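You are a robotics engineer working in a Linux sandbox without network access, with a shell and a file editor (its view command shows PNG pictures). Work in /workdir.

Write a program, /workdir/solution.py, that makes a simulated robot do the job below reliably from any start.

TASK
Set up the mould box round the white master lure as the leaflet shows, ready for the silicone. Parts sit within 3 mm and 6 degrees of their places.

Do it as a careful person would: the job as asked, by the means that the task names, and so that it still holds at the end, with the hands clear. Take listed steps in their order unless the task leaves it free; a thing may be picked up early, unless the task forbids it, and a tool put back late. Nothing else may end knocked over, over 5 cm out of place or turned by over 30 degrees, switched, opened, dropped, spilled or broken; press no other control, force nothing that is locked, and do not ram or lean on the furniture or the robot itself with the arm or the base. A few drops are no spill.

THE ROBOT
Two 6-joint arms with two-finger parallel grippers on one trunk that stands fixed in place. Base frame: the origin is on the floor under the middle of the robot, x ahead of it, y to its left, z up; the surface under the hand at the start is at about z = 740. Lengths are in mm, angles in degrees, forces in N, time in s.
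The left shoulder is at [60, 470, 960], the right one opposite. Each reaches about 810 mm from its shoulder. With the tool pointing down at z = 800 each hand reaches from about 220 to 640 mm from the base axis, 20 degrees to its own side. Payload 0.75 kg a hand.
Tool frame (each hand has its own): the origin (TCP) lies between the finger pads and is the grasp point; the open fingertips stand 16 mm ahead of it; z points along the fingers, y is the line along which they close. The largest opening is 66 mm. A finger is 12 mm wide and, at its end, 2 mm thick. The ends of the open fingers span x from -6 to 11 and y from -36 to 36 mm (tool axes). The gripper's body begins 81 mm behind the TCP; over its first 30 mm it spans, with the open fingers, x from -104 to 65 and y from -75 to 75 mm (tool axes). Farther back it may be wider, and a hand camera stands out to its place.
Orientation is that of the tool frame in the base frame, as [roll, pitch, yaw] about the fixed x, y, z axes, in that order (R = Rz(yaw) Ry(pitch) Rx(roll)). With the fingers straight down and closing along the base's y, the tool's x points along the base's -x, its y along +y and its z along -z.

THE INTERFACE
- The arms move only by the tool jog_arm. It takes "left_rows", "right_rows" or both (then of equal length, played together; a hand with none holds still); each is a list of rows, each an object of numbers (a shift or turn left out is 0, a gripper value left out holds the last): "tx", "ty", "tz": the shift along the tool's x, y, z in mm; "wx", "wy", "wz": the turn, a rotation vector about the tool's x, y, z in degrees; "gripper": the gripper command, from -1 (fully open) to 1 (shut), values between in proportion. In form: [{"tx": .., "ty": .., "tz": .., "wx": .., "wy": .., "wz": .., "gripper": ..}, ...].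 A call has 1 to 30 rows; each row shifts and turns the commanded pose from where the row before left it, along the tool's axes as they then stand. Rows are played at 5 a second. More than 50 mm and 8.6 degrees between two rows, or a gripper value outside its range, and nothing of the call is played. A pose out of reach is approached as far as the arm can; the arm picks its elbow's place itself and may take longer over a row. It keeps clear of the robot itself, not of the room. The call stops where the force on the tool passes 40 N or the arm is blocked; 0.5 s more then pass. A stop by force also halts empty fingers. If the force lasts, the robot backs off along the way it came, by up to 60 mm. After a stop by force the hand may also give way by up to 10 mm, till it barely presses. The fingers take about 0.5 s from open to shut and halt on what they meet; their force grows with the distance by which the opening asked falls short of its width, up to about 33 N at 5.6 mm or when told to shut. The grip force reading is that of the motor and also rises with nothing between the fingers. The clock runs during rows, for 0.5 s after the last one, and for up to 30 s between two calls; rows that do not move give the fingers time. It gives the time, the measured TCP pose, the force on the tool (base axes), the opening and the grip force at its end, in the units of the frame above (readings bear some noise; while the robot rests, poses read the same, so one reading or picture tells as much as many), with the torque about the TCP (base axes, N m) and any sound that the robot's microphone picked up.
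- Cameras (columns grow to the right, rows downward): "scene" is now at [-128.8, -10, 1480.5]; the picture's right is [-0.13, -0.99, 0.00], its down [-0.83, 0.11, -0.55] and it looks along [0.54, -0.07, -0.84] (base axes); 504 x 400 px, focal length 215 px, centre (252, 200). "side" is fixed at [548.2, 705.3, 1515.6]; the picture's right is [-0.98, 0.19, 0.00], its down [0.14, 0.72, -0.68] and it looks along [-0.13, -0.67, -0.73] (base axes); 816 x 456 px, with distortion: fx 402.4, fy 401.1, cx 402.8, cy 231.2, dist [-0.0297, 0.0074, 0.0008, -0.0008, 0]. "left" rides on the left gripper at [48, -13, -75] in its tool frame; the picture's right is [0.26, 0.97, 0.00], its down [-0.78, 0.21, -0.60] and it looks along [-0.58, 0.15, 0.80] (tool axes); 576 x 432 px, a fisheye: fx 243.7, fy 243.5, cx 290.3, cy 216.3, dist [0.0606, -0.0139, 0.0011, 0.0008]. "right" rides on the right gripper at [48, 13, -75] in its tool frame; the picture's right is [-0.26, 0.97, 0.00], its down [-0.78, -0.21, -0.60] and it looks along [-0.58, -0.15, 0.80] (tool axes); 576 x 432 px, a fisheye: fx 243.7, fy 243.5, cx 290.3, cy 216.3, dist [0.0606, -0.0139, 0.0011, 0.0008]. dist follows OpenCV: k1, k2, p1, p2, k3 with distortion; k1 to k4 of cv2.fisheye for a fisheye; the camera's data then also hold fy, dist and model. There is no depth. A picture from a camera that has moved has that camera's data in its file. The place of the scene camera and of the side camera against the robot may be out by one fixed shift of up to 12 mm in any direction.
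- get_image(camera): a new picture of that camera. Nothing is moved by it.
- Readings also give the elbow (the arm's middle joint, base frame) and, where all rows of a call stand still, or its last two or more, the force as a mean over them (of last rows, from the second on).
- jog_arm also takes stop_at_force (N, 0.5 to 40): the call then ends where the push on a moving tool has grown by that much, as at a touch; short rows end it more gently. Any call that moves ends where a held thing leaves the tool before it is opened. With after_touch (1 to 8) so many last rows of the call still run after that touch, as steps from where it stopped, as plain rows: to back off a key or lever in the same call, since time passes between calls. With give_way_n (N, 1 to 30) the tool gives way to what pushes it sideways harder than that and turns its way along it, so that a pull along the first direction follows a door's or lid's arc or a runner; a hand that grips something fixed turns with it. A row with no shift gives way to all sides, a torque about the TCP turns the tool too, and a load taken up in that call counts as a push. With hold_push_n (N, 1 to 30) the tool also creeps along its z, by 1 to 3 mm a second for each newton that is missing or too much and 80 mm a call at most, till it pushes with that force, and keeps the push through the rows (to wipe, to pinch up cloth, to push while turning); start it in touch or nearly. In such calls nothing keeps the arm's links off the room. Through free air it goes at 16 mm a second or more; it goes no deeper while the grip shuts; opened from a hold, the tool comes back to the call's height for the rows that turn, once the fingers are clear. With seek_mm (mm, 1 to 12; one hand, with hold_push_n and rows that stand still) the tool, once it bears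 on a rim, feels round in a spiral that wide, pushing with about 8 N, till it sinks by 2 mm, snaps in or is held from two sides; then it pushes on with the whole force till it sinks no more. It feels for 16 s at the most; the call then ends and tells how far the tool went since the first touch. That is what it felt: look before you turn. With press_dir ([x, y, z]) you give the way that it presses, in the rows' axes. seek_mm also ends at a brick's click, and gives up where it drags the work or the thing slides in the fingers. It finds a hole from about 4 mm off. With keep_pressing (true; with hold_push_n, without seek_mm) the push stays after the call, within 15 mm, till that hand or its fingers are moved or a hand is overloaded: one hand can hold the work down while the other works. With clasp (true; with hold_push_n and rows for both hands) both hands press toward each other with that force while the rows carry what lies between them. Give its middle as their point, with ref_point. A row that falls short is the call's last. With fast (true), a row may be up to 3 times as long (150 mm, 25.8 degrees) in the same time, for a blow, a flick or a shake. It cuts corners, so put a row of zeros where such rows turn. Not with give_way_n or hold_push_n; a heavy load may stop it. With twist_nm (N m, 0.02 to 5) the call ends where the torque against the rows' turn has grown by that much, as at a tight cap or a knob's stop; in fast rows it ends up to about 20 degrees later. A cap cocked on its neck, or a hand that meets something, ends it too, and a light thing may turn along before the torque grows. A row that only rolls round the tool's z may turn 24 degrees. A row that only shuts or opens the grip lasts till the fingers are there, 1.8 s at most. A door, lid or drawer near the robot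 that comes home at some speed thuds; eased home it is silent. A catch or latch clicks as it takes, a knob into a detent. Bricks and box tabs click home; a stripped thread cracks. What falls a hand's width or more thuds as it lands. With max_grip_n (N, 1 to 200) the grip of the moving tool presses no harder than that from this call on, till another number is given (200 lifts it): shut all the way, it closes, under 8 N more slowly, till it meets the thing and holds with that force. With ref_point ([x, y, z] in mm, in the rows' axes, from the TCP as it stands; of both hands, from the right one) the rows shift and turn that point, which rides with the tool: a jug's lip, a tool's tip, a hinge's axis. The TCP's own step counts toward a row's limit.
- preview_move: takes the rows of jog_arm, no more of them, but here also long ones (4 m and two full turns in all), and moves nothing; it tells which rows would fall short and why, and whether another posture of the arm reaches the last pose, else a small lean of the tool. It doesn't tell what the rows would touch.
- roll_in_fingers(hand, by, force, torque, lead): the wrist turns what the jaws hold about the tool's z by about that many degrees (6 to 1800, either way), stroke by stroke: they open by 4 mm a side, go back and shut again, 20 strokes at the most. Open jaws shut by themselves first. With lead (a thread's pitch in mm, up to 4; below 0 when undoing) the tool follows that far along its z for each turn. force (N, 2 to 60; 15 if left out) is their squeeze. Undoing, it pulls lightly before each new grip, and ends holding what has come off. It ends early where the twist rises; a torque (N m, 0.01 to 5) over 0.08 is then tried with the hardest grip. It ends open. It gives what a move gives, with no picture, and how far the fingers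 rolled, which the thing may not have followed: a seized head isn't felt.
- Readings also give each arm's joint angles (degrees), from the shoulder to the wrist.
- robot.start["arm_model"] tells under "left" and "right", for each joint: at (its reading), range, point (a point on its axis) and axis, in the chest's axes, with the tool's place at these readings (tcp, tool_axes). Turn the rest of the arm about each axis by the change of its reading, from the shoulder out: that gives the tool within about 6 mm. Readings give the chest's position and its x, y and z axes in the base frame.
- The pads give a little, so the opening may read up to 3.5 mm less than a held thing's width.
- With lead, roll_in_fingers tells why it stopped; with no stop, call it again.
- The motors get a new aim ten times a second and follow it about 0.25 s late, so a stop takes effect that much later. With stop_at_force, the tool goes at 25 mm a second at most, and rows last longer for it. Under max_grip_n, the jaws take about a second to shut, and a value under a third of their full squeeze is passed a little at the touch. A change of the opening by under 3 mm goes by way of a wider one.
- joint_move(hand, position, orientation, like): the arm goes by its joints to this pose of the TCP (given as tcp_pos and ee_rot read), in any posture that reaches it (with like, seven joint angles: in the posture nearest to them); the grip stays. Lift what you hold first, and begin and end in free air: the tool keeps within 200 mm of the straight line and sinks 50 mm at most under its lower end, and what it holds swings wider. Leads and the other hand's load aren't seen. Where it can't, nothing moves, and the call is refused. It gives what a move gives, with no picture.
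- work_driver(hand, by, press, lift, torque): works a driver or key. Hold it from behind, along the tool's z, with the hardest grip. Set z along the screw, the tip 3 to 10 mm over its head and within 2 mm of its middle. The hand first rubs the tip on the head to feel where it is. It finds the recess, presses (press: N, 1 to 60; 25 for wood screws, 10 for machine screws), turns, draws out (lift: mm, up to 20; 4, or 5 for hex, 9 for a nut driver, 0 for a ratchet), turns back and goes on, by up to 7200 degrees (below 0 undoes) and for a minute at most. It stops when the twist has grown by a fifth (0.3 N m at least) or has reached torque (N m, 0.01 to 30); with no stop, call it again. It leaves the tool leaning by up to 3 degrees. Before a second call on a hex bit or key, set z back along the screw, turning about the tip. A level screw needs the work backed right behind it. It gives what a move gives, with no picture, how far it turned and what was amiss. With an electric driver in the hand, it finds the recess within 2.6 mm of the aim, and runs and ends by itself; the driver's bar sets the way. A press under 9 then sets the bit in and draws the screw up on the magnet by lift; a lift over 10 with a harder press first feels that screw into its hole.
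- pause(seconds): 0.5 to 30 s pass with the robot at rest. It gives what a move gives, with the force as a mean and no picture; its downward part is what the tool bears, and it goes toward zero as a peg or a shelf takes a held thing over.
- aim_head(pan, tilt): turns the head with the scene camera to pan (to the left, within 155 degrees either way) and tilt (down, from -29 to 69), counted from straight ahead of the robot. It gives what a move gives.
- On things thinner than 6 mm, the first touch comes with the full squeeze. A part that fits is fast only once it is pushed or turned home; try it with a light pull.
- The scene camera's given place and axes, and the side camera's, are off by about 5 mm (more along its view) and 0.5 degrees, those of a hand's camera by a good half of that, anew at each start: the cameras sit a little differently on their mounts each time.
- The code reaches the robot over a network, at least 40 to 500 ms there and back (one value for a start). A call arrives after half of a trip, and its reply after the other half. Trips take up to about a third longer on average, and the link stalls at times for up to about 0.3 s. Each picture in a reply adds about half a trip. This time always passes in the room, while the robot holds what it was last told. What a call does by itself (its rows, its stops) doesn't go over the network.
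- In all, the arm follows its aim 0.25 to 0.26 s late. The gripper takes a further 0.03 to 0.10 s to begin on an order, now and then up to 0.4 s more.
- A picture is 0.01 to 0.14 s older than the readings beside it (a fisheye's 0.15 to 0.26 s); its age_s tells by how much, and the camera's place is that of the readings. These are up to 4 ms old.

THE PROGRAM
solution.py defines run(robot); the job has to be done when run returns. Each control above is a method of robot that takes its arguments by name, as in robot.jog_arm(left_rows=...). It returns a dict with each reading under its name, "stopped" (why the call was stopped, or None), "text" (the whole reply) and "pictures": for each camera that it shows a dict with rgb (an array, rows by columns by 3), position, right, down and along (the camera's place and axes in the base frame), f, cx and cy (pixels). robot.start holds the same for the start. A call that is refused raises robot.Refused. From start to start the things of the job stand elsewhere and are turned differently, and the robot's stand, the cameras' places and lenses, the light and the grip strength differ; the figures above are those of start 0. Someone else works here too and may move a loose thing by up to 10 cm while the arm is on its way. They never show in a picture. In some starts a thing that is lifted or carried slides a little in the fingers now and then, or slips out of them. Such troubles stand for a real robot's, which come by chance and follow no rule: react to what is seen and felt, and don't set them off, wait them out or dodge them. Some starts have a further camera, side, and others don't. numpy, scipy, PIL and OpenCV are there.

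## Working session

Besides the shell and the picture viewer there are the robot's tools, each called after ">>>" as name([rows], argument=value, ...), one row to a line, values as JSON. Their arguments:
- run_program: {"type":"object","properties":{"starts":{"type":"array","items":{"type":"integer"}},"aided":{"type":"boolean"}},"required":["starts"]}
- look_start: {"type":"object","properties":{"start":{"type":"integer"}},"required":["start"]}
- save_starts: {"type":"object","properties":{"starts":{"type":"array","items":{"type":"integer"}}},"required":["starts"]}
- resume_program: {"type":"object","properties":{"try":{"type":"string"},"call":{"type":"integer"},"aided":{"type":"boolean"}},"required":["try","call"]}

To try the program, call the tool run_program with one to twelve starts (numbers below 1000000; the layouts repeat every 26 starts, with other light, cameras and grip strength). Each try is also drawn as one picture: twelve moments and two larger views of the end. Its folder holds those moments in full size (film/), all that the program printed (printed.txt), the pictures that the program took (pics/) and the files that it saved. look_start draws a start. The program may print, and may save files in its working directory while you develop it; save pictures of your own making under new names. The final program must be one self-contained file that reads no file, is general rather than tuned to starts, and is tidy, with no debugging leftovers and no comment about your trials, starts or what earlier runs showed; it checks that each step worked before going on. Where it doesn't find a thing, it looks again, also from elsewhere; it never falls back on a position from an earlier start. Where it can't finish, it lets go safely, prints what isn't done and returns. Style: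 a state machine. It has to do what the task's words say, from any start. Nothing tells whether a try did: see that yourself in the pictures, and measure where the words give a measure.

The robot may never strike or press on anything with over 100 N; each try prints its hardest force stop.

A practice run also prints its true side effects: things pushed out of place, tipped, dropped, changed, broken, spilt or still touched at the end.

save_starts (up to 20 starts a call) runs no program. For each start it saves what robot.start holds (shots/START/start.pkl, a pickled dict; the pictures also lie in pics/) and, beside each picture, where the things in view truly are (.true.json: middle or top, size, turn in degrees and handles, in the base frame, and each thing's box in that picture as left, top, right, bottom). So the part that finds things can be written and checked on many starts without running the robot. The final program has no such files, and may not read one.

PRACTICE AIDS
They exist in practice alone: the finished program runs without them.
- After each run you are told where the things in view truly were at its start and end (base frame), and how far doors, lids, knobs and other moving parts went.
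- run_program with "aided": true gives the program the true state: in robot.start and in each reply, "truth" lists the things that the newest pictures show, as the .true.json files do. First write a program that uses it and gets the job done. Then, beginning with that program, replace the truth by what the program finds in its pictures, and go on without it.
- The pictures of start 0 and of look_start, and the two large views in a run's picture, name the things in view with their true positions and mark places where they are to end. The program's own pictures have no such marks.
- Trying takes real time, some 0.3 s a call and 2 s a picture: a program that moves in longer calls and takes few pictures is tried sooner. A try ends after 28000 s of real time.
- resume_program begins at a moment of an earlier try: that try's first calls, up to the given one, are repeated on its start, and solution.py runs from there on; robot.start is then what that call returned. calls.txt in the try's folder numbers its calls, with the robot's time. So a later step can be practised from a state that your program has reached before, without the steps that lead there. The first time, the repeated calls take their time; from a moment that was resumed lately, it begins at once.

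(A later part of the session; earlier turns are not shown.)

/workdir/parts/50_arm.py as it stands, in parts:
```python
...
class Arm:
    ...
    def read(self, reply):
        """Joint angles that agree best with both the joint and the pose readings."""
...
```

>>> run_program(starts=[110,121,117,43,126,105,112,113], aided=true)

```text
start 110: the program ran to its end; ended at 405 s after 196 calls; force stops 0; side effects: none; picture: runs/024_start110/film.png
truly, at the start (base frame, mm): mould plate middle [505.0, -82.0, 751.0], turned -101.0 degrees; parting bed middle [340.0, 263.0, 757.0], turned 76.0 degrees; master lure middle [465.0, 251.0, 758.0], turned -94.0 degrees; sprue wedge middle [372.0, -37.0, 750.0], turned -97.0 degrees; brass key peg middle [375.0, 49.0, 750.0], turned 45.0 degrees; brass key peg middle [625.0, 29.0, 750.0], turned -83.0 degrees; brass key peg middle [425.0, 280.0, 759.0], turned -102.0 degrees; brass key peg middle [327.0, -27.0, 750.0], turned 34.0 degrees; grooved corner post middle [375.0, -217.0, 771.0], turned 158.0 degrees; grooved corner post middle [294.0, -260.0, 771.0], turned 1.0 degrees; grooved corner post middle [432.0, -578.0, 771.0], turned 131.0 degrees; grooved corner post middle [385.0, -568.0, 771.0], turned 66.0 degrees; long mould wall middle [568.0, -413.0, 777.0], turned -90.0 degrees; long mould wall middle [503.0, -413.0, 777.0], turned -90.0 degrees; short mould wall middle [438.0, -358.0, 777.0], turned -90.0 degrees; short mould wall middle [438.0, -468.0, 777.0], turned -90.0 degrees
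truly, at the end (base frame, mm): mould plate middle [506.0, -82.0, 751.0], turned -101.0 degrees; parting bed middle [506.0, -82.0, 768.0], turned 79.0 degrees; master lure middle [502.0, -92.0, 777.0], turned 78.0 degrees; sprue wedge middle [522.0, 0.0, 780.0], turned 80.0 degrees; brass key peg middle [375.0, 49.0, 750.0], turned 45.0 degrees; brass key peg middle [625.0, 29.0, 750.0], turned -83.0 degrees; brass key peg middle [425.0, 280.0, 759.0], turned -102.0 degrees; brass key peg middle [327.0, -27.0, 750.0], turned 34.0 degrees; grooved corner post middle [375.0, -217.0, 771.0], turned 158.0 degrees; grooved corner post middle [294.0, -260.0, 771.0], turned 1.0 degrees; grooved corner post middle [432.0, -578.0, 771.0], turned 131.0 degrees; grooved corner post middle [385.0, -568.0, 771.0], turned 66.0 degrees; long mould wall middle [568.0, -413.0, 777.0], turned -90.0 degrees; long mould wall middle [503.0, -413.0, 777.0], turned -90.0 degrees; short mould wall middle [438.0, -358.0, 777.0], turned -90.0 degrees; short mould wall middle [438.0, -468.0, 777.0], turned -90.0 degrees
placed 3 clock 405.2 real 689 cpu 78 pics 57 MB 364

start 121: the program ran to its end; ended at 403 s after 194 calls; force stops 0; side effects: none; picture: runs/024_start121/film.png
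truly, at the start (base frame, mm): mould plate middle [439.0, -3.0, 751.0], turned 154.0 degrees; parting bed middle [368.0, 267.0, 757.0], turned -90.0 degrees; master lure middle [714.0, 309.0, 749.0], turned -80.0 degrees; sprue wedge middle [571.0, 134.0, 750.0], turned -167.0 degrees; brass key peg middle [314.0, 204.0, 759.0], turned 132.0 degrees; brass key peg middle [431.0, 205.0, 759.0], turned -107.0 degrees; brass key peg middle [449.0, 379.0, 759.0], turned 68.0 degrees; brass key peg middle [560.0, 413.0, 750.0], turned -130.0 degrees; grooved corner post middle [470.0, -355.0, 780.0], turned -127.0 degrees; grooved corner post middle [613.0, -342.0, 771.0], turned 84.0 degrees; grooved corner post middle [574.0, -204.0, 753.0], turned 0.0 degrees; grooved corner post middle [329.0, -280.0, 780.0], turned 163.0 degrees; long mould wall middle [568.0, -363.0, 777.0], turned -90.0 degrees; long mould wall middle [503.0, -363.0, 777.0], turned -90.0 degrees; short mould wall middle [438.0, -308.0, 777.0], turned -90.0 degrees; short mould wall middle [438.0, -418.0, 777.0], turned -90.0 degrees
truly, at the end (base frame, mm): mould plate middle [439.0, -3.0, 751.0], turned 154.0 degrees; parting bed middle [438.0, -3.0, 768.0], turned 154.0 degrees; master lure middle [445.0, -9.0, 777.0], turned 154.0 degrees; sprue wedge middle [362.0, 33.0, 780.0], turned 154.0 degrees; brass key peg middle [314.0, 204.0, 759.0], turned 132.0 degrees; brass key peg middle [431.0, 205.0, 759.0], turned -107.0 degrees; brass key peg middle [449.0, 379.0, 759.0], turned 68.0 degrees; brass key peg middle [560.0, 413.0, 750.0], turned -130.0 degrees; grooved corner post middle [470.0, -355.0, 780.0], turned -127.0 degrees; grooved corner post middle [613.0, -342.0, 771.0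], turned 84.0 degrees; grooved corner post middle [574.0, -204.0, 753.0], turned 0.0 degrees; grooved corner post middle [329.0, -280.0, 780.0], turned 163.0 degrees; long mould wall middle [568.0, -363.0, 777.0], turned -90.0 degrees; long mould wall middle [503.0, -363.0, 777.0], turned -90.0 degrees; short mould wall middle [438.0, -308.0, 777.0], turned -90.0 degrees; short mould wall middle [438.0, -418.0, 777.0], turned -90.0 degrees
GRASP: the place is out of reach
placed 3 clock 402.7 real 700 cpu 90 pics 56 MB 370

start 117: the program ran to its end; ended at 320 s after 172 calls; force stops 0; side effects: none; picture: runs/024_start117/film.png
truly, at the start (base frame, mm): mould plate middle [470.0, -71.0, 751.0], turned -81.0 degrees; parting bed middle [315.0, -90.0, 748.0], turned 101.0 degrees; master lure middle [729.0, 350.0, 749.0], turned 50.0 degrees; sprue wedge middle [500.0, 163.0, 759.0], turned -88.0 degrees; brass key peg middle [450.0, 285.0, 759.0], turned 167.0 degrees; brass key peg middle [626.0, -35.0, 750.0], turned 30.0 degrees; brass key peg middle [346.0, 157.0, 759.0], turned -115.0 degrees; brass key peg middle [607.0, -124.0, 750.0], turned 101.0 degrees; grooved corner post middle [269.0, -419.0, 771.0], turned -74.0 degrees; grooved corner post middle [628.0, -183.0, 750.0], turned -40.0 degrees; grooved corner post middle [440.0, -515.0, 771.0], turned -117.0 degrees; grooved corner post middle [340.0, -456.0, 780.0], turned -134.0 degrees; long mould wall middle [577.0, -352.0, 777.0], turned -89.0 degrees; long mould wall middle [512.0, -354.0, 777.0], turned -89.0 degrees; short mould wall middle [446.0, -300.0, 777.0], turned -89.0 degrees; short mould wall middle [448.0, -410.0, 777.0], turned -89.0 degrees
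truly, at the end (base frame, mm): mould plate middle [470.0, -71.0, 751.0], turned -81.0 degrees; parting bed middle [471.0, -71.0, 768.0], turned 99.0 degrees; master lure middle [471.0, -80.0, 777.0], turned 100.0 degrees; sprue wedge middle [457.0, 11.0, 780.0], turned 99.0 degrees; brass key peg middle [450.0, 285.0, 759.0], turned 167.0 degrees; brass key peg middle [626.0, -35.0, 750.0], turned 30.0 degrees; brass key peg middle [346.0, 157.0, 759.0], turned -115.0 degrees; brass key peg middle [607.0, -124.0, 750.0], turned 101.0 degrees; grooved corner post middle [269.0, -419.0, 771.0], turned -74.0 degrees; grooved corner post middle [628.0, -183.0, 750.0], turned -40.0 degrees; grooved corner post middle [440.0, -515.0, 771.0], turned -117.0 degrees; grooved corner post middle [340.0, -456.0, 780.0], turned -134.0 degrees; long mould wall middle [577.0, -352.0, 777.0], turned -89.0 degrees; long mould wall middle [512.0, -354.0, 777.0], turned -89.0 degrees; short mould wall middle [446.0, -300.0, 777.0], turned -89.0 degrees; short mould wall middle [448.0, -410.0, 777.0], turned -89.0 degrees
placed 3 clock 319.8 real 606 cpu 78 pics 51 MB 368

start 43: the program ran to its end; ended at 432 s after 196 calls; force stops 0; side effects: none; picture: runs/024_start43/film.png
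truly, at the start (base frame, mm): mould plate middle [439.0, -3.0, 751.0], turned 154.0 degrees; parting bed middle [368.0, 267.0, 757.0], turned -90.0 degrees; master lure middle [714.0, 309.0, 749.0], turned -80.0 degrees; sprue wedge middle [571.0, 134.0, 750.0], turned -167.0 degrees; brass key peg middle [314.0, 204.0, 759.0], turned 132.0 degrees; brass key peg middle [431.0, 205.0, 759.0], turned -107.0 degrees; brass key peg middle [449.0, 379.0, 759.0], turned 68.0 degrees; brass key peg middle [560.0, 413.0, 750.0], turned -130.0 degrees; grooved corner post middle [470.0, -355.0, 780.0], turned -127.0 degrees; grooved corner post middle [613.0, -342.0, 771.0], turned 84.0 degrees; grooved corner post middle [574.0, -204.0, 753.0], turned 0.0 degrees; grooved corner post middle [329.0, -280.0, 780.0], turned 163.0 degrees; long mould wall middle [568.0, -363.0, 777.0], turned -90.0 degrees; long mould wall middle [503.0, -363.0, 777.0], turned -90.0 degrees; short mould wall middle [438.0, -308.0, 777.0], turned -90.0 degrees; short mould wall middle [438.0, -418.0, 777.0], turned -90.0 degrees
truly, at the end (base frame, mm): mould plate middle [439.0, -3.0, 751.0], turned 154.0 degrees; parting bed middle [439.0, -3.0, 768.0], turned 154.0 degrees; master lure middle [447.0, -8.0, 777.0], turned 154.0 degrees; sprue wedge middle [364.0, 33.0, 780.0], turned 154.0 degrees; brass key peg middle [314.0, 204.0, 759.0], turned 132.0 degrees; brass key peg middle [431.0, 205.0, 759.0], turned -107.0 degrees; brass key peg middle [449.0, 379.0, 759.0], turned 68.0 degrees; brass key peg middle [560.0, 413.0, 750.0], turned -130.0 degrees; grooved corner post middle [470.0, -355.0, 780.0], turned -127.0 degrees; grooved corner post middle [613.0, -342.0, 771.0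], turned 84.0 degrees; grooved corner post middle [574.0, -204.0, 753.0], turned 0.0 degrees; grooved corner post middle [329.0, -280.0, 780.0], turned 163.0 degrees; long mould wall middle [568.0, -363.0, 777.0], turned -90.0 degrees; long mould wall middle [503.0, -363.0, 777.0], turned -90.0 degrees; short mould wall middle [438.0, -308.0, 777.0], turned -90.0 degrees; short mould wall middle [438.0, -418.0, 777.0], turned -90.0 degrees
placed 3 clock 431.6 real 735 cpu 99 pics 58 MB 367

start 126: the program ran to its end; ended at 440 s after 219 calls; force stops 0; side effects: none; picture: runs/024_start126/film.png
truly, at the start (base frame, mm): mould plate middle [538.0, -122.0, 751.0], turned -82.0 degrees; parting bed middle [407.0, 273.0, 756.0], turned 90.0 degrees; master lure middle [677.0, 335.0, 749.0], turned 179.0 degrees; sprue wedge middle [575.0, 339.0, 754.0], turned 66.0 degrees; brass key peg middle [744.0, 224.0, 750.0], turned -150.0 degrees; brass key peg middle [413.0, 7.0, 750.0], turned 67.0 degrees; brass key peg middle [532.0, 255.0, 759.0], turned -179.0 degrees; brass key peg middle [532.0, 103.0, 759.0], turned 96.0 degrees; grooved corner post middle [751.0, -320.0, 750.0], turned 84.0 degrees; grooved corner post middle [652.0, -114.0, 771.0], turned -82.0 degrees; grooved corner post middle [515.0, -518.0, 780.0], turned 54.0 degrees; grooved corner post middle [435.0, -320.0, 780.0], turned 24.0 degrees; long mould wall middle [675.0, -406.0, 777.0], turned -87.0 degrees; long mould wall middle [611.0, -410.0, 777.0], turned -87.0 degrees; short mould wall middle [543.0, -358.0, 777.0], turned -87.0 degrees; short mould wall middle [549.0, -468.0, 777.0], turned -87.0 degrees
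truly, at the end (base frame, mm): mould plate middle [541.0, -121.0, 751.0], turned -81.0 degrees; parting bed middle [541.0, -122.0, 768.0], turned 99.0 degrees; master lure middle [540.0, -132.0, 777.0], turned 99.0 degrees; sprue wedge middle [529.0, -40.0, 780.0], turned 99.0 degrees; brass key peg middle [744.0, 224.0, 750.0], turned -150.0 degrees; brass key peg middle [413.0, 7.0, 750.0], turned 67.0 degrees; brass key peg middle [532.0, 255.0, 759.0], turned -179.0 degrees; brass key peg middle [532.0, 103.0, 759.0], turned 96.0 degrees; grooved corner post middle [751.0, -320.0, 750.0], turned 84.0 degrees; grooved corner post middle [652.0, -114.0, 771.0], turned -82.0 degrees; grooved corner post middle [515.0, -518.0, 780.0], turned 54.0 degrees; grooved corner post middle [435.0, -320.0, 780.0], turned 24.0 degrees; long mould wall middle [675.0, -406.0, 777.0], turned -87.0 degrees; long mould wall middle [611.0, -410.0, 777.0], turned -87.0 degrees; short mould wall middle [543.0, -358.0, 777.0], turned -87.0 degrees; short mould wall middle [549.0, -468.0, 777.0], turned -87.0 degrees
placed 3 clock 440.0 real 763 cpu 112 pics 66 MB 368

start 105: the program ran to its end; ended at 493 s after 201 calls; force stops 0; side effects: none; picture: runs/024_start105/film.png
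truly, at the start (base frame, mm): mould plate middle [462.0, -120.0, 751.0], turned 92.0 degrees; parting bed middle [401.0, 276.0, 757.0], turned -100.0 degrees; master lure middle [718.0, 251.0, 749.0], turned 121.0 degrees; sprue wedge middle [449.0, 51.0, 750.0], turned -168.0 degrees; brass key peg middle [628.0, 366.0, 750.0], turned 6.0 degrees; brass key peg middle [530.0, 133.0, 759.0], turned 0.0 degrees; brass key peg middle [368.0, 354.0, 759.0], turned -96.0 degrees; brass key peg middle [457.0, 298.0, 759.0], turned -75.0 degrees; grooved corner post middle [459.0, -323.0, 780.0], turned -26.0 degrees; grooved corner post middle [386.0, -252.0, 753.0], turned 180.0 degrees; grooved corner post middle [633.0, -216.0, 771.0], turned -31.0 degrees; grooved corner post middle [498.0, -565.0, 750.0], turned 178.0 degrees; long mould wall middle [618.0, -413.0, 777.0], turned -90.0 degrees; long mould wall middle [553.0, -413.0, 777.0], turned -90.0 degrees; short mould wall middle [488.0, -358.0, 777.0], turned -90.0 degrees; short mould wall middle [488.0, -468.0, 777.0], turned -90.0 degrees
truly, at the end (base frame, mm): mould plate middle [462.0, -120.0, 751.0], turned 92.0 degrees; parting bed middle [462.0, -120.0, 768.0], turned -88.0 degrees; master lure middle [464.0, -109.0, 777.0], turned -89.0 degrees; sprue wedge middle [465.0, -203.0, 780.0], turned -89.0 degrees; brass key peg middle [628.0, 366.0, 750.0], turned 6.0 degrees; brass key peg middle [530.0, 133.0, 759.0], turned 1.0 degrees; brass key peg middle [368.0, 354.0, 759.0], turned -93.0 degrees; brass key peg middle [457.0, 298.0, 759.0], turned -74.0 degrees; grooved corner post middle [459.0, -323.0, 780.0], turned -26.0 degrees; grooved corner post middle [386.0, -252.0, 753.0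], turned 180.0 degrees; grooved corner post middle [633.0, -216.0, 771.0], turned -31.0 degrees; grooved corner post middle [498.0, -565.0, 750.0], turned 178.0 degrees; long mould wall middle [618.0, -413.0, 777.0], turned -90.0 degrees; long mould wall middle [553.0, -413.0, 777.0], turned -90.0 degrees; short mould wall middle [488.0, -358.0, 777.0], turned -90.0 degrees; short mould wall middle [488.0, -468.0, 777.0], turned -90.0 degrees
placed 3 clock 492.6 real 804 cpu 96 pics 62 MB 373

start 112: the program ran to its end; ended at 323 s after 151 calls; force stops 0; side effects: none; picture: runs/024_start112/film.png
truly, at the start (base frame, mm): mould plate middle [472.0, -35.0, 751.0], turned -93.0 degrees; parting bed middle [331.0, -25.0, 748.0], turned 75.0 degrees; master lure middle [430.0, 307.0, 758.0], turned -88.0 degrees; sprue wedge middle [374.0, 174.0, 759.0], turned -77.0 degrees; brass key peg middle [380.0, 120.0, 750.0], turned -20.0 degrees; brass key peg middle [355.0, 383.0, 759.0], turned 45.0 degrees; brass key peg middle [487.0, 225.0, 759.0], turned -155.0 degrees; brass key peg middle [457.0, 128.0, 750.0], turned 101.0 degrees; grooved corner post middle [599.0, -56.0, 771.0], turned 148.0 degrees; grooved corner post middle [575.0, -226.0, 771.0], turned 154.0 degrees; grooved corner post middle [408.0, -464.0, 780.0], turned 95.0 degrees; grooved corner post middle [481.0, -522.0, 750.0], turned 4.0 degrees; long mould wall middle [568.0, -363.0, 777.0], turned -90.0 degrees; long mould wall middle [503.0, -363.0, 777.0], turned -90.0 degrees; short mould wall middle [438.0, -308.0, 777.0], turned -90.0 degrees; short mould wall middle [438.0, -418.0, 777.0], turned -90.0 degrees
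truly, at the end (base frame, mm): mould plate middle [474.0, -36.0, 751.0], turned -93.0 degrees; parting bed middle [475.0, -36.0, 768.0], turned 87.0 degrees; master lure middle [471.0, -47.0, 777.0], turned 86.0 degrees; sprue wedge middle [479.0, 47.0, 780.0], turned 87.0 degrees; brass key peg middle [380.0, 120.0, 750.0], turned -20.0 degrees; brass key peg middle [355.0, 383.0, 759.0], turned 45.0 degrees; brass key peg middle [487.0, 225.0, 759.0], turned -155.0 degrees; brass key peg middle [457.0, 128.0, 750.0], turned 101.0 degrees; grooved corner post middle [599.0, -56.0, 771.0], turned 148.0 degrees; grooved corner post middle [575.0, -226.0, 771.0], turned 154.0 degrees; grooved corner post middle [408.0, -464.0, 780.0], turned 95.0 degrees; grooved corner post middle [481.0, -522.0, 750.0], turned 4.0 degrees; long mould wall middle [568.0, -363.0, 777.0], turned -90.0 degrees; long mould wall middle [503.0, -363.0, 777.0], turned -90.0 degrees; short mould wall middle [438.0, -308.0, 777.0], turned -90.0 degrees; short mould wall middle [438.0, -418.0, 777.0], turned -90.0 degrees
placed 3 clock 323.2 real 574 cpu 71 pics 45 MB 368

start 113: the program ran to its end; ended at 378 s after 188 calls; force stops 0; side effects: none; picture: runs/024_start113/film.png
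truly, at the start (base frame, mm): mould plate middle [457.0, -41.0, 751.0], turned -29.0 degrees; parting bed middle [360.0, 293.0, 757.0], turned -104.0 degrees; master lure middle [462.0, 289.0, 758.0], turned -91.0 degrees; sprue wedge middle [697.0, 441.0, 750.0], turned -160.0 degrees; brass key peg middle [612.0, 359.0, 750.0], turned -153.0 degrees; brass key peg middle [645.0, 360.0, 750.0], turned -172.0 degrees; brass key peg middle [629.0, 237.0, 750.0], turned -154.0 degrees; brass key peg middle [576.0, 217.0, 759.0], turned 157.0 degrees; grooved corner post middle [267.0, -79.0, 771.0], turned 154.0 degrees; grooved corner post middle [672.0, -307.0, 750.0], turned 147.0 degrees; grooved corner post middle [291.0, -199.0, 771.0], turned 105.0 degrees; grooved corner post middle [310.0, -520.0, 771.0], turned 51.0 degrees; long mould wall middle [596.0, -339.0, 777.0], turned -94.0 degrees; long mould wall middle [531.0, -335.0, 777.0], turned -94.0 degrees; short mould wall middle [470.0, -276.0, 777.0], turned -94.0 degrees; short mould wall middle [463.0, -386.0, 777.0], turned -94.0 degrees
truly, at the end (base frame, mm): mould plate middle [457.0, -43.0, 751.0], turned -29.0 degrees; parting bed middle [458.0, -43.0, 768.0], turned 151.0 degrees; master lure middle [465.0, -50.0, 777.0], turned 150.0 degrees; sprue wedge middle [384.0, -3.0, 780.0], turned 151.0 degrees; brass key peg middle [612.0, 359.0, 750.0], turned -153.0 degrees; brass key peg middle [645.0, 360.0, 750.0], turned -172.0 degrees; brass key peg middle [629.0, 237.0, 750.0], turned -154.0 degrees; brass key peg middle [576.0, 217.0, 759.0], turned 157.0 degrees; grooved corner post middle [267.0, -79.0, 771.0], turned 154.0 degrees; grooved corner post middle [672.0, -307.0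, 750.0], turned 147.0 degrees; grooved corner post middle [291.0, -199.0, 771.0], turned 105.0 degrees; grooved corner post middle [310.0, -520.0, 771.0], turned 51.0 degrees; long mould wall middle [596.0, -339.0, 777.0], turned -94.0 degrees; long mould wall middle [531.0, -335.0, 777.0], turned -94.0 degrees; short mould wall middle [470.0, -276.0, 777.0], turned -94.0 degrees; short mould wall middle [463.0, -386.0, 777.0], turned -94.0 degrees
CHECK: the bed does not sit in its place
placed 3 clock 377.9 real 644 cpu 72 pics 56 MB 368
```

```bash
cd /workdir; for r in runs/024_*; do echo == $r; awk '/CHOOSE wedge/{f=1} f' $r/log.txt | grep -v "hover\|sink\|APPROACH\|CHOOSE" | sed 's/ F \[.*//' | cut -c8-200 | awk '/wigg/{w++; if (w%5) next} 1' | head -22; done
```

```text
== runs/024_start105
c165 GRASP p53 hold [-1.5  0.1 -0.1 -1.0 -0.9  0.4] 0.80/103 0.79,0.83, o17.3 F 25.2
c168   obs p54 [-1.7 -3.6 42.7  0.6 -0.7  0.2] 0.97/259 hold [-1.5  0.1  0.1 -0.8 -0.3  0.3] 0.69/102 0.79,0.78, o17.3 TRUE [-0.9 -3.4 43.5] t1
c170   obs p55 [-0.8  0.3 16.9  0.4  0.1 -0.2] 0.98/226 hold [-1.5  0.1  0.2 -0.9 -0.1  0.5] 0.65/103 0.83,0.93, o17.3 TRUE [ 0.1  0.6 17.5] t1
c173   obs p56 [-8.0  1.8  5.4  0.4 -0.0  0.1] 0.96/224 hold [-1.5  0.0  0.2 -0.5 -0.2  0.4] 0.69/93 0.85,0.82, o17.3 TRUE [-6.9  1.6  6.5] t1
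c174     sounded [-1.2  0.1 -0.4 -0.5 -0.2  0.4]
c175   obs p57 [-7.9  1.5 12.5  0.1 -0.4 -0.2] 0.98/222 hold [-1.2  0.1 -0.4 -1.0 -0.5  0.6] 0.74/103 0.74,0.76, o17.3 TRUE [-6.9  1.6 12.5] t1
c179   obs p58 [-0.3  0.8  0.3 -0.0  1.2  0.3] 0.94/195 hold [-1.2  0.1 -0.4 -0.8 -0.6  0.6] 0.75/90 0.75,0.78, o17.2 TRUE [0.1 0.6 0.5] t2
c184     wigg [-0.9  1.1 -0.5  0.2  0.2  0.1]
c187   judge wedge True 0.78/110 [-0.3  0.6  0.0 -0.7 -0.4 -0.2] [0.6 0.2] 0.93/278 TRUE [1.1 0.6 0.5] t0
c190   judge wedge True 0.71/224 [ 0.1  0.8  1.8 -0.4 -1.0 -0.5] [0.8 2.1] 0.93/352 TRUE [1.1 0.6 0.5] t0
c201 FINISH DONE p62
== runs/024_start110
c140 GRASP p43 hold [-1.3 -0.2  0.6 -0.2  0.3 -0.2] 0.73/105 0.74,0.74, o16.0 F 33.0
c141 CARRY SET_DOWN r tilt0 o27[3 0 1] [290.8  32.4 749.5] 
c142     look p44 hold [-1.0 -0.1  0.2 -0.4  0.4 -0.3] 0.68/105 0.69,0.71, o16.0
c147 SET_DOWN CHECK p44
c160 GRASP p48 hold [ 0.3  0.3 -1.9  0.1  1.4  0.2] 0.74/91 0.75,0.77, o26.8 F 32.8
c163   obs p49 [-0.1  1.8 42.5  0.2  1.0 -0.3] 0.94/393 hold [ 0.4  0.3 -2.8 -0.2  0.2  0.1] 0.59/92 0.57,0.79, o26.8 TRUE [ 0.1  2.5 41.5] t2
c165   obs p50 [-0.2  0.1 13.6  0.4  0.1  0.3] 0.95/378 hold [ 0.5  0.3 -2.8 -0.1  0.1 -0.1] 0.58/92 0.57,0.80, o26.8 TRUE [-0.9  0.5 13.5] t1
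c168   obs p51 [-8.7  0.2  5.8 -0.4 -0.7 -0.3] 0.92/436 hold [ 0.5  0.3 -2.9 -0.1  0.1  0.1] 0.55/92 0.57,0.78, o26.8 TRUE [-8.9  0.5  6.5] t0
c169     sounded [ 0.6  0.2 -3.1 -0.1  0.1  0.1]
c170   obs p52 [-8.2 -0.5 17.2 -0.8 -1.7 -0.5] 0.92/426 hold [ 0.7  0.3 -3.0 -0.2  0.9 -0.1] 0.59/92 0.59,0.60, o26.8 TRUE [-8.9 -0.5 18.5] t0
c176   obs p53 [ 0.5 -0.6  2.2 -0.1  0.3  0.0] 0.95/375 hold [ 0.6  0.3 -3.1 -0.4  0.5 -0.1] 0.58/92 0.56,0.67, o26.8 TRUE [ 0.1 -0.5  2.5] t2
c181     wigg [-1.5 -0.6  2.7 -0.3  0.1  0.0]
c184   judge wedge True 0.66/123 [-0.1 -0.4  0.3  0.0 -0.5  0.5] [0.5 0.4] 0.89/409 TRUE [-0.1 -0.7  0.5] t0
c188   judge wedge True 0.58/192 [-0.1 -0.4 -0.2 -0.0 -0.6  0.5] [ 0.5 -0.0] 0.82/249 TRUE [-0.1 -0.7  0.5] t0
c196 FINISH DONE p57
== runs/024_start112
c110 GRASP p35 hold [-0.5  0.4 -0.4  0.5 -0.2  0.3] 0.75/93 0.75,0.85, o16.5 F 32.9
c112   obs p36 [-2.0  1.0 42.2 -0.4 -0.1 -0.0] 0.98/229 hold [-0.5  0.2 -0.5  0.7  0.4  0.2] 0.76/93 0.78,0.69, o16.3 TRUE [-1.4  0.9 43.5] t1
c114   obs p37 [ 1.0  0.2 16.8  0.1 -0.3 -0.1] 0.97/218 hold [-0.4  0.3 -0.6  0.7  0.2  0.3] 0.69/92 0.73,0.74, o16.3 TRUE [ 1.6 -0.1 18.5] t1
c117   obs p38 [-10.2  -3.1   4.2  -0.4   0.0  -0.3] 0.98/195 hold [-0.7  0.4 -0.3  0.2 -0.0  0.4] 0.73/75 0.77,0.70, o16.3 TRUE [-9.4 -4.1  6.5] t1
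c118     sounded [ 0.1  0.2 -2.1  0.2 -0.0  0.4]
c119   obs p39 [-11.1  -4.9  12.1  -0.5  -0.5  -0.4] 0.96/201 hold [ 0.4  0.2 -2.0  0.9  0.1  0.7] 0.58/95 0.57,0.64, o16.3 TRUE [-10.4  -5.1  12.5] t1
c124   obs p40 [ 0.9 -0.7  5.7  0.1  0.5  0.2] 0.99/191 hold [ 0.4  0.4 -2.0  0.4 -0.1  0.6] 0.61/76 0.60,0.62, o16.3 TRUE [ 1.6 -0.1  5.5] t2
c129   obs p41 [-0.4  0.1  0.1 -0.0  0.0 -0.1] 0.98/191 hold [ 0.4  0.3 -2.0  0.5  0.0  0.7] 0.62/70 0.66,0.67, o16.3 TRUE [ 0.6 -0.1  0.5] t1
c134     wigg [-0.8  0.0  2.4  0.4 -0.3 -0.3]
c137   judge wedge True 0.65/93 [-0.7 -0.0 -0.1  0.1 -0.5 -0.0] [0.7 0.0] 0.96/249 TRUE [-0.4 -0.1  0.5] t0
c140   judge wedge True 0.58/167 [-0.6  0.0  0.3 -0.0 -0.5  0.1] [0.6 0.3] 0.89/478 TRUE [-0.4 -0.1  0.5] t0
c151 FINISH DONE p45
== runs/024_start113
c153 GRASP p47 hold [-1.9  0.2 -1.8  0.0  0.6  0.2] 0.79/99 0.78,0.78, o16.7 F 31.5
c155   obs p48 [ 1.1  2.6 46.4  0.4  0.2 -0.1] 0.91/383 hold [-1.7  0.1 -2.2  0.0  0.9  0.2] 0.75/100 0.74,0.78, o16.7 TRUE [ 0.7  3.6 46.5] t1
c157   obs p49 [ 0.1 -0.1 17.5 -0.6  0.4 -0.1] 0.86/356 hold [-1.2 -0.2 -2.9  0.7  0.9  0.2] 0.72/101 0.81,0.78, o16.7 TRUE [ 0.7  0.6 17.5] t1
c160   obs p50 [ 8.3  6.2  5.7  0.2 -0.5  0.3] 0.85/353 hold [-1.5 -0.3 -2.1  0.0  1.5 -0.1] 0.59/84 0.75,0.75, o16.7 TRUE [7.7 6.6 6.5] t2
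c161     sounded [-1.3 -0.3 -2.5  0.0  1.5 -0.1]
c162   obs p51 [ 8.9  5.7 14.8 -0.3 -0.3  0.4] 0.85/368 hold [-1.2  0.2 -2.6  0.3  1.9 -0.2] 0.72/102 0.69,0.70, o16.7 TRUE [ 8.7  5.6 15.5] t2
c167   obs p52 [ 0.6  0.0  0.9 -0.3  0.2  0.0] 0.85/332 hold [-1.1  0.3 -2.6  0.5  2.1 -0.4] 0.53/82 0.49,0.49,0.73,0.58,0.59,0.55, o16.7 TRUE [ 0.7 -0.4  1.5] t2
c172     wigg [-1.0  1.1  1.1  0.4  0.4  0.1]
c175   judge wedge True 0.70/91 [ 0.4 -0.7  0.9 -0.7 -0.3  0.8] [1.1 1.0] 0.85/439 TRUE [-0.3 -1.4  0.5] t0
c178   judge wedge True 0.71/204 [ 0.5 -0.6  0.9 -0.3 -0.5  0.2] [1.0 1.1] 0.86/500 TRUE [-0.3 -1.4  0.5] t0
c188 FINISH DONE p56
== runs/024_start117
c129 GRASP p40 hold [ 1.1  0.0  1.3 -0.3  0.2 -0.6] 0.74/98 0.77,0.80, o17.4 F 19.9
c132   obs p41 [ 2.5  0.3 45.1 -0.2 -1.3 -0.6] 0.91/253 hold [ 1.1 -0.2  1.1  0.6  0.5 -0.1] 0.63/99 0.64,0.83, o17.4 TRUE [ 2.8  1.0 46.5] t1
c134   obs p42 [ 0.7 -1.0 17.6  0.2 -0.2 -0.1] 0.94/211 hold [ 0.9 -0.2  1.2  0.6  0.0 -0.0] 0.71/99 0.68,0.83, o17.4 TRUE [ 0.8 -1.0 18.5] t2
c137   obs p43 [-7.8 -2.6  4.8 -0.7  0.3  0.6] 0.93/199 hold [ 0.8 -0.1  1.1 -0.0  0.0 -0.2] 0.64/83 0.63,0.79, o17.4 TRUE [-7.2 -3.0  6.5] t3
c138     sounded [ 1.3 -0.3 -0.0 -0.0  0.0 -0.2]
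c139   obs p44 [-6.8 -2.2 12.4 -0.3 -0.2  1.0] 0.92/206 hold [ 1.3 -0.3 -0.0  0.5 -0.3 -0.4] 0.67/100 0.67,0.69, o17.4 TRUE [-7.2 -2.0 12.5] t2
c144   obs p45 [ 0.9 -0.3  5.5 -0.5 -0.1 -0.0] 0.95/184 hold [ 1.3 -0.2 -0.1  0.2 -0.1 -0.4] 0.63/84 0.63,0.61, o17.4 TRUE [0.8 0.0 5.5] t2
c149   obs p46 [ 0.4 -0.2  5.0 -0.3 -0.2 -0.1] 0.95/193 hold [ 1.3 -0.2 -0.1  0.1 -0.1 -0.3] 0.64/83 0.64,0.66, o17.4 TRUE [0.8 0.0 5.5] t2
c153   obs p47 [-0.0  0.2  0.3  0.0  0.3  0.1] 0.96/185 hold [ 1.4 -0.2  0.0  0.2 -0.0 -0.4] 0.64/75 0.64,0.64, o17.4 TRUE [-0.2  1.0  0.5] t2
c158     wigg [-1.8  0.1  0.7  0.0 -0.1 -0.4]
c161   judge wedge True 0.76/93 [-0.3  0.0  0.2 -0.1  0.4 -0.1] [0.4 0.2] 0.92/249 TRUE [-0.2 -1.0  0.5] t0
c164   judge wedge True 0.68/167 [-0.3 -0.1  0.7  0.3  0.6 -0.3] [0.5 0.9] 0.85/262 TRUE [-0.2 -1.0  0.5] t0
c172 FINISH DONE p51
== runs/024_start121
c141 GRASP SETBACK the place is out of reach p42
c162 GRASP p47 hold [-3.3  0.1 -2.4  0.2 -1.3  0.4] 0.68/77 0.92,0.91, o27.0 F 20.9
c164   obs p48 [ 1.0  0.2 46.1 -2.1  1.1  0.4] 0.82/500 hold [-2.6  0.1 -1.8  0.4 -3.5 -0.2] 0.67/78 0.88,0.90, o27.0 TRUE [ 1.7  1.5 46.5] t4
c166   obs p49 [ 0.5  2.3 14.4  2.0 -1.4 -0.7] 0.73/500 hold [-2.4 -0.1 -1.4 -0.1 -1.3  0.3] 0.83/78 0.89,0.88, o27.0 TRUE [ 0.7  3.5 15.5] t1
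c169   obs p50 [ 5.1 10.3  5.8  1.4 -0.6  0.3] 0.76/480 hold [-1.9 -0.2 -1.6  0.2  0.0 -0.1] 0.79/57 0.91,0.99, o27.0 TRUE [ 5.7 10.5  6.5] t4
c170     sounded [-1.8 -0.3 -1.8  0.2  0.0 -0.1]
c171   obs p51 [ 7.4 10.2 14.1 -0.2 -0.6 -0.0] 0.75/500 hold [-2.1 -0.2 -2.0  0.2 -1.5  0.3] 0.76/80 0.76,0.74, o27.0 TRUE [ 7.7 10.5 14.5] t3
c175   obs p52 [ 0.3  0.5  0.3  2.1 -0.6  0.8] 0.74/416 hold [-1.6 -0.1 -1.7  0.8  0.6 -0.4] 0.81/55 0.81,0.85, o27.0 TRUE [0.7 0.5 0.5] t3
c180     wigg [-1.0  0.3  0.7  0.2  0.2  0.4]
c183   judge wedge True 0.66/82 [-0.9 -0.2  0.1  0.3 -0.1  0.2] [0.9 0.2] 0.76/500 TRUE [-1.3 -0.5  0.5] t0
c186   judge wedge True 0.61/161 [-0.4  0.2  0.6  1.1  0.2  0.0] [0.6 0.9] 0.79/444 TRUE [-1.3 -0.5  0.5] t0
c194 FINISH DONE p56
== runs/024_start126
c161 GRASP p51 hold [ 4.3  0.3 -3.6  0.4  0.3 -0.1] 0.57/72 0.48,0.55, o18.6 F 32.5
c162 CARRY SET_DOWN l tilt-35 o27[ 4  0 -5] [376.2 307.4 749.5] 
c163     look p52 hold [ 1.9 -0.1 -4.1  0.5  0.6 -0.7] 0.56/68 0.54,0.58, o18.6
c168 SET_DOWN CHECK p52
c181 GRASP p56 hold [0.5 0.2 0.3 0.1 0.8 0.2] 0.75/86 0.86,0.85, o17.9 F 33.1
c183   obs p57 [-1.2 -0.8 43.2  1.3 -0.1 -0.2] 0.97/272 hold [ 0.1  0.2 -0.3  0.1 -0.5 -0.2] 0.84/75 0.87,0.86, o17.9 TRUE [-1.3 -1.1 42.5] t1
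c185   obs p58 [ 0.2  0.2 15.1  0.8  0.4 -0.0] 0.95/257 hold [ 0.2  0.2 -0.7  0.1 -1.5 -0.2] 0.79/75 0.81,0.83, o17.9 TRUE [-0.3 -0.1 12.5] t2
c188   obs p59 [-8.4 -4.0  6.8 -2.7 -1.0 -0.1] 0.94/274 hold [-0.0  0.2  0.2  0.2  0.4 -0.0] 0.76/77 0.82,0.77, o17.9 TRUE [-8.3 -4.1  6.5] t3
c189     sounded [-0.4  0.3  1.0  0.2  0.4 -0.0]
c190   obs p60 [-8.0 -4.2 13.3 -2.8 -1.3 -0.3] 0.94/282 hold [-0.5  0.2  0.9  0.2  0.3 -0.1] 0.81/86 0.81,0.82, o17.9 TRUE [-8.3 -4.1 14.5] t3
c194   obs p61 [-0.3 -1.4  5.0 -0.7 -0.2 -0.5] 0.93/257 hold [-0.4  0.2  1.0  0.2  0.8  0.2] 0.83/75 0.83,0.83, o17.9 TRUE [-0.3 -1.1  5.5] t1
c200   obs p62 [-0.0 -1.1 -0.1 -0.2  0.3 -0.3] 0.96/242 hold [-0.4  0.3  1.0 -0.1  0.8  0.2] 0.84/71 0.84,0.87, o17.9 TRUE [ 0.7 -1.1  0.5] t1
c205     wigg [-2.1 -0.2 -0.3  0.2  0.1 -0.1]
c208   judge wedge True 0.76/97 [ 0.2 -1.0  0.1  0.2 -0.6 -0.0] [1.0 0.3] 0.92/335 TRUE [ 0.7 -2.1  0.5] t0
c211   judge wedge True 0.63/161 [ 0.5 -1.0  0.3  0.0  0.3 -1.0] [1.4 0.4] 0.71/422 TRUE [ 1.8 -1.9  0.5] t0
c219 FINISH DONE p66
== runs/024_start43
c155 GRASP p48 hold [-0.0 -0.1 -0.4  0.3 -1.9 -0.4] 0.68/85 0.83,0.81, o27.0 F 31.8
c157   obs p49 [ 1.7 -1.9 44.3 -0.0 -0.1  0.7] 0.85/500 hold [ 0.1 -0.3 -0.3  0.5 -1.6 -0.9] 0.77/85 0.79,0.80, o27.0 TRUE [ 2.5 -0.4 46.5] t4
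c159   obs p50 [ 0.9  0.8 14.9  1.0  0.3 -0.1] 0.89/495 hold [ 0.0  0.6 -0.1  1.0 -1.2 -0.5] 0.82/84 0.82,0.81, o27.0 TRUE [ 1.5  2.6 17.5] t4
c162   obs p51 [ 4.6 12.8  4.8  1.4 -0.9 -0.4] 0.81/496 hold [ 0.4  0.6 -0.7  0.6 -0.0 -0.3] 0.68/66 0.69,0.74, o27.0 TRUE [ 4.5 13.6  6.5] t4
c163     sounded [ 1.1  0.4 -2.0  0.6 -0.0 -0.3]
c164   obs p52 [ 5.7 15.7 11.1  0.4  0.7 -0.4] 0.82/489 hold [ 0.8  0.4 -2.2  1.2 -1.9 -0.6] 0.72/85 0.72,0.74, o27.0 TRUE [ 5.5 16.6 11.5] t4
c169   obs p53 [ 1.3 -0.3  0.2  2.3 -1.5  0.0] 0.82/421 hold [ 1.1  0.5 -2.0  0.8  0.3 -0.3] 0.75/58 0.75,0.76, o27.0 TRUE [0.5 0.6 0.5] t3
c175   obs p54 [ 1.5 -0.1  0.8  0.3 -0.4 -0.2] 0.86/421 hold [ 1.2  0.5 -2.0  0.7  0.7 -0.2] 0.71/57 0.71,0.83, o27.0 TRUE [0.5 0.6 0.5] t6
c180     wigg [-1.9  0.7  0.8  0.2  0.3  0.1]
c183   judge wedge True 0.48/69 [ 0.5 -0.3  0.2 -0.1 -0.3 -0.2] [0.7 0.3] 0.86/500 TRUE [ 0.5 -0.4  0.5] t0
c186   judge wedge True 0.57/160 [ 0.5 -0.3  0.3 -1.1  0.1 -0.0] [0.7 0.5] 0.96/500 TRUE [ 0.5 -0.4  0.5] t0
c196 FINISH DONE p58
```

```bash
cd /workdir; cat parts/[0-8]*.py > /tmp/f.py; python3 -m pyflakes /tmp/f.py 2>&1 | head; awk 'length>140{n++} length>130{m++} length>120{k++} END{print n,m,k}' /tmp/f.py; awk 'length>135{print FILENAME":"FNR": "length}' parts/[0-8]*.py; grep -n "#" /tmp/f.py | cut -c1-170; python3 - <<'EOF'
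import ast,re,collections
src=open('/tmp/f.py').read(); t=ast.parse(src)
names=collections.Counter(re.findall(r'[A-Za-z_]\w*',src))
defs=[n.name for n in ast.walk(t) if isinstance(n,(ast.FunctionDef,ast.ClassDef))]+[n.id for n in ast.walk(t) if isinstance(n,ast.Name) and isinstance(n.ctx,ast.Store)]+[n.attr for n in ast.walk(t) if isinstance(n,ast.Attribute) and isinstance(n.ctx,ast.Store)]+[a.arg for n in ast.walk(t) if isinstance(n,ast.arguments) for a in n.args]
print([d for d in set(defs) if names[d]<2])
for f in ast.walk(t):
    if isinstance(f,ast.FunctionDef):
        st={n.id for n in ast.walk(f) if isinstance(n,ast.Name) and isinstance(n.ctx,ast.Store)}|{a.arg for a in f.args.args}
        ld={n.id for n in ast.walk(f) if isinstance(n,ast.Name) and isinstance(n.ctx,ast.Load)}
        u=st-ld-{'_','self'}
        if u: print(f.name,u)
EOF
```

```text
python3.13: No module named pyflakes
12 40 106
parts/40_scene.py:17: 139
parts/40_scene.py:65: 159
parts/40_scene.py:68: 140
parts/40_scene.py:120: 148
parts/40_scene.py:122: 141
parts/40_scene.py:123: 141
parts/50_arm.py:86: 137
parts/57_finder.py:145: 137
parts/57_finder.py:146: 138
parts/60_planner.py:125: 143
parts/60_planner.py:184: 144
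parts/60_planner.py:204: 140
parts/60_planner.py:205: 139
parts/60_planner.py:217: 141
parts/60_planner.py:236: 138
parts/60_planner.py:291: 145
parts/60_planner.py:301: 150
parts/70_job.py:3: 143
parts/70_job.py:37: 144
parts/70_job.py:218: 143
parts/70_job.py:219: 139
parts/70_job.py:426: 136
17:# ---------------------------------------------------------------- poses (mm, degrees)
105:# ---------------------------------------------------------------- the arms' kinematics
170:# ---------------------------------------------------------------- shapes
325:# ---------------------------------------------------------------- the parts, each about its own middle
336:# The lure's cross-sections: x, the middle in y, half the width, half the height.
429:# ---------------------------------------------------------------- pictures
621:# ---------------------------------------------------------------- kinds of part and how they are gripped
724:# ---------------------------------------------------------------- the table and what is in the way on it
854:# ---------------------------------------------------------------- one arm
1039:# ---------------------------------------------------------------- calibration
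1133:# ---------------------------------------------------------------- finding things
1412:# ---------------------------------------------------------------- planning
1751:# ---------------------------------------------------------------- the job
1758:# One picture tells a held part's distance worst, so the taps at a seat also try it nearer and farther.
1762:# The bed's way into its recess: x, y and z of its leading corner from the seat, then its roll and pitch.
1764:# A wall's way into its grooves: x of its leading corner from the seat, z from the post's top, the share of its pitch,
1765:# and the end that has to be in line with its groove before going on.
1813:    # ---- moving and looking
1926:    # ---- gripping
1988:    # ---- seating
2096:    # ---- the states
['examine', 'on_plane', 'heading', 'set_down', 'align', 'recover', 'choose', 'carry', 'wrap', 'hand_over', 'inspect', 'check', 'survey', 'finish', 'approach', 'grasp']
paleness {'red'}
glint {'red'}
candidates {'kind'}
```

```bash
cd /workdir; awk 'length>130{print FILENAME":"FNR": "$0}' parts/[0-8]*.py | cut -d/ -f2-; grep -n "on_plane\|wrap(" tmp/lib.py tmp/ev.py parts/90_dev.py | head -5 | cut -c1-150; head -12 tmp/lib.py
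```

```text
30_vision.py:179:     rival = best_match(shape, [match.pose @ shift(x, 0, 0) for x in range(-36, 37, 8)], views, (4, 4, 1.5, .5, .5, .7), blockers, 2)
40_scene.py:17:     def __init__(self, name, shape, rims, symmetries, pinches, skews=(), rolls=(), drop=0, pitch=0, blind=0, swing=1.5, margins=(.13, .2)):
40_scene.py:52:             + [Pinch((x, y, 0), [rx(90) @ R for R in turns(2)], 50, 6 - y, tilts) for x in lying for y, tilts in ((1.5, 10), (0, 35))])
40_scene.py:65:     Kind('peg', PEG, [HOLE_DEPTH], turns(24), [Pinch((x, 0, z), turns(1), 8.3, abs(x) / 4 + (z - 2) / 2, 75) for x, z in ((0, 2), (1.5, 2), (-1.5, 2), (0, 5))]
40_scene.py:68:          [Pinch((0, 0, z), turns(1), 19.7, cost, 90) for z, cost in ((13, 0), (19, .3), (3, .8))] + [Pinch((0, 0, 0), [rx(90)], 62, 6, 90)],
40_scene.py:70:     Kind('long wall', LONG_WALL, [62 - SOCKET_DEPTH, BED_RISE], turns(2), wall_pinches((-75, -60, -45, -20, 0, 20, 45), (0, 35, -35)),
40_scene.py:115: FINGER_BALLS = np.array([(4, 1, 12, 6), (3.5, 2.5, 3, 8), (2.5, 5, -9, 10.5), (1, 9, -24, 15), (0, 14, -42, 21), (0, 18, -64, 25)])
40_scene.py:120:                 [apply_to_creases(pose(ry(LEAFLET_LEAN - 90)), rim(rectangle(LEAFLET_LENGTH / 2, LEAFLET_HALF, (LEAFLET_LENGTH / 2, 0)), 0, Z, 6))])
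40_scene.py:122: TABLE_OUTLINE = np.array([(0, 0), (560, 0), (560, TABLE_WIDTH), *circle(TABLE_CORNER, (TABLE_CORNER, TABLE_WIDTH - TABLE_CORNER), 24)[6:13]])
40_scene.py:123: ROOM = Shape([Solid([(x * (1 + (x == 560)), y, z) for x, y in TABLE_OUTLINE for z in (-60, 0)]), block((-600, 1200), (-100, 0), (-60, 900))],
40_scene.py:220:                 z = -(points[inside, :2] @ planes[:, :2].T + planes[:, 3]) / np.where(up, np.maximum(planes[:, 2], 1e-3), planes[:, 2])
50_arm.py:86:         return [(HAND_BODY, tool), *finger_poses(tool, self.opening)] + ([(self.part.kind.shape, tool @ self.hold)] if self.part else [])
57_finder.py:75:             fit = cv2.filter2D(stain, -1, inside / inside.sum() - .5 * around / around.sum(), borderType=cv2.BORDER_CONSTANT) * allowed
57_finder.py:145:          'long wall': [Look('wall', 40, rectangle(97, 8), HALF_TURN, turns(1)), Look('wall', 8, rectangle(97, 25), HALF_TURN, [rx(90)])],
57_finder.py:146:          'short wall': [Look('wall', 40, rectangle(26, 8), HALF_TURN, turns(1)), Look('wall', 8, rectangle(26, 25), HALF_TURN, [rx(90)])]}
57_finder.py:268:     """From a view down on a peg: above zero if its end face is the small one within the chamfer, below zero if it is the plain one."""
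60_planner.py:32:     above = (tools[..., 2, :3] @ low[:, :3].T + tools[..., 2, 3:] - low[:, 3]).min(-1) - np.abs(tools[..., 2, 1]) * widths / 2 - floor
60_planner.py:89:         stop = Stop(self.arms[a], T, self.grips[g], np.r_[0, 0, 0, self.skews[k] @ (T @ self.grips[g])[:3, :3]], self.widths[g], None)
60_planner.py:125:     """Poses on bare, level ground; unless told otherwise the part stands upright, rests as it does now, or lies if it is a peg on its head."""
60_planner.py:184:         arm.hand, [grips[arm] @ shift(0, 0, -back) for back in (RISE / 3, RISE * 2 / 3, RISE)]) for arm, other in itertools.permutations(grips))
60_planner.py:204:         relays = [(cost, Stop(taker, None, grip, None, width, None)) for cost, grip, width in zip(kind.grip_costs, kind.grips, kind.widths)]
60_planner.py:205:         takes = [(cost + EXTRA_LEG, stop) for cost, (_, stop) in zip(pairing_costs(kind, relays, seat.options(giver)).min((1, 2)), relays)]
60_planner.py:217:         awkward = sum(awkwardness(arm, tools) / 3 for arm, grip in grips.items() for tools in (poses @ grip, *drawn_back(arm, poses @ grip)))
60_planner.py:236:     ways = [plan_hand_over(scene, part, start.options(giver), taker, seat) for giver, taker in (arms, arms[::-1]) if start.options(giver)]
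60_planner.py:258:     loose = sorted((other for other in scene.parts if not other.place), key=lambda other: norm(other.pose[:3, 3] - part.pose[:3, 3]))
60_planner.py:291:     return min(carried, obstacles.from_fingers(tools, arm.opening), obstacles.from_body(arm.hand, tools), from_robot(np.array(tools)).min() + 18)
60_planner.py:301:         middle = raised(arm, (first + last) / 2 * (1 - detour) + detour * np.r_[(first + last)[0] / 2, arm.home[1:3], (first + last)[3:] / 2], height)
70_job.py:3: State = enum.Enum('State', 'SURVEY CHOOSE SEARCH APPROACH GRASP CARRY HAND_OVER SEAT SET_DOWN CHECK ALIGN EXAMINE INSPECT RECOVER FINISH DONE')
70_job.py:37:     return sum((view.sees(points, things) * np.minimum(300 / norm(points - view.eye, axis=1), 1) ** 4 for view in views), np.zeros(len(points)))
70_job.py:58:                 state = State.DONE if state is State.FINISH else State.RECOVER if self.setbacks < MOST_SETBACKS + 4 else State.FINISH
70_job.py:157:             match.score *= all(brass_agrees(match.pose, view, self.scene.parts_of(KINDS['bed'])[0].pose, blockers) for view in views)
70_job.py:218:         for sigmas, pivots, margin in zip((SLIDING, PIVOTING), ([0], [0] + [20, -20, 45, -45] * int(firm.score < .55)), arm.part.kind.margins):
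70_job.py:219:             moved = max((self.fit_hold(view, at_tip(np.r_[0, 0, 0, 0, pivot, 0]) @ arm.gripped, sigmas, 4) for pivot in pivots), key=merit)
70_job.py:291:         """Leads a wall's near corner down beside its post and into the groove, then its far corner; tells whether both went in."""
70_job.py:316:             target = shift(rz(137 * tap) @ X * .1 * tap * (tap > 2) + sight * depth * (PEG.radius / kind.shape.radius) ** .6) @ seat
70_job.py:326:             if height < kind.rims[-1] / (2 + 2 * kind.wall) + kind.drop and centred or len(stands) > 2 and np.ptp(stands[-3:]) < 1.5:
70_job.py:338:                 T = seat @ corner @ pose(rx(-roll * across) @ ry(pitch * along), (x * along, (y + push) * across, z)) @ inv(corner)
70_job.py:413:         for region, looks, least in [(points[near], 3, .55)] * int(near.any()) + [(points, 4, .55), (points, 4, .5), (points, 4, .42)]:
70_job.py:426:         match = relocate(self.scene, part, [view], 1.2 if part.on == 'walls board' and follow_board(self.scene, part.on, view) else 3.5)
70_job.py:444:             arm.gripped = inv(view.tool) @ max((self.fit_hold(view, hold, (1, 1, 1, 1.5, 1.5, 1.5)) for hold in holds), key=merit).pose
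parts/90_dev.py:43:def _wrap(name, after):
parts/90_dev.py:66:_wrap('survey', _survey); _wrap('choose', _choose); _wrap('approach', _approach)
parts/90_dev.py:80:_wrap('grasp', lambda s, r: _note('GRASP', 'p%d' % _S['pics'], _S['hold'], 'F', s.arm.reply[s.arm.hand + '_grasp_force']))
parts/90_dev.py:83:_wrap('sound', lambda s, r: _note('    sounded', _hold(s)))
parts/90_dev.py:84:_wrap('hover', lambda s, r: _note('    hover', -s.offset(s.drift @ _seat(s))))
import glob,os,sys,pickle,time
sys.path.insert(0,'/workdir/tmp')
for _f in sorted(glob.glob('/workdir/parts/[0-8]*.py')): exec(compile(open(_f).read(),_f,'exec'))
from lg import load,sheet
np.set_printoptions(suppress=True,linewidth=200,precision=2)
def reading(r,h): return pose(Rotation.from_euler('xyz', r[h + '_ee_rot'], degrees=True).as_matrix(), r[h + '_tcp_pos'])
def draw(v,items,z=2,im=None,col=(255,0,255),blockers=(),gam=.8):
    if im is None: im=cv2.resize((255*(v.rgb/255.)**gam).astype(np.uint8),None,fx=z,fy=z,interpolation=cv2.INTER_CUBIC)
    for shape,T in items:
        for p in Edges(v,shape,T,blockers,3000).pixels: cv2.circle(im,tuple(np.round(((p+.5)*z-.5)*16).astype(int)),10,col,-1,cv2.LINE_AA,4)
    return im
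def crop(im,uv,r,z):
```

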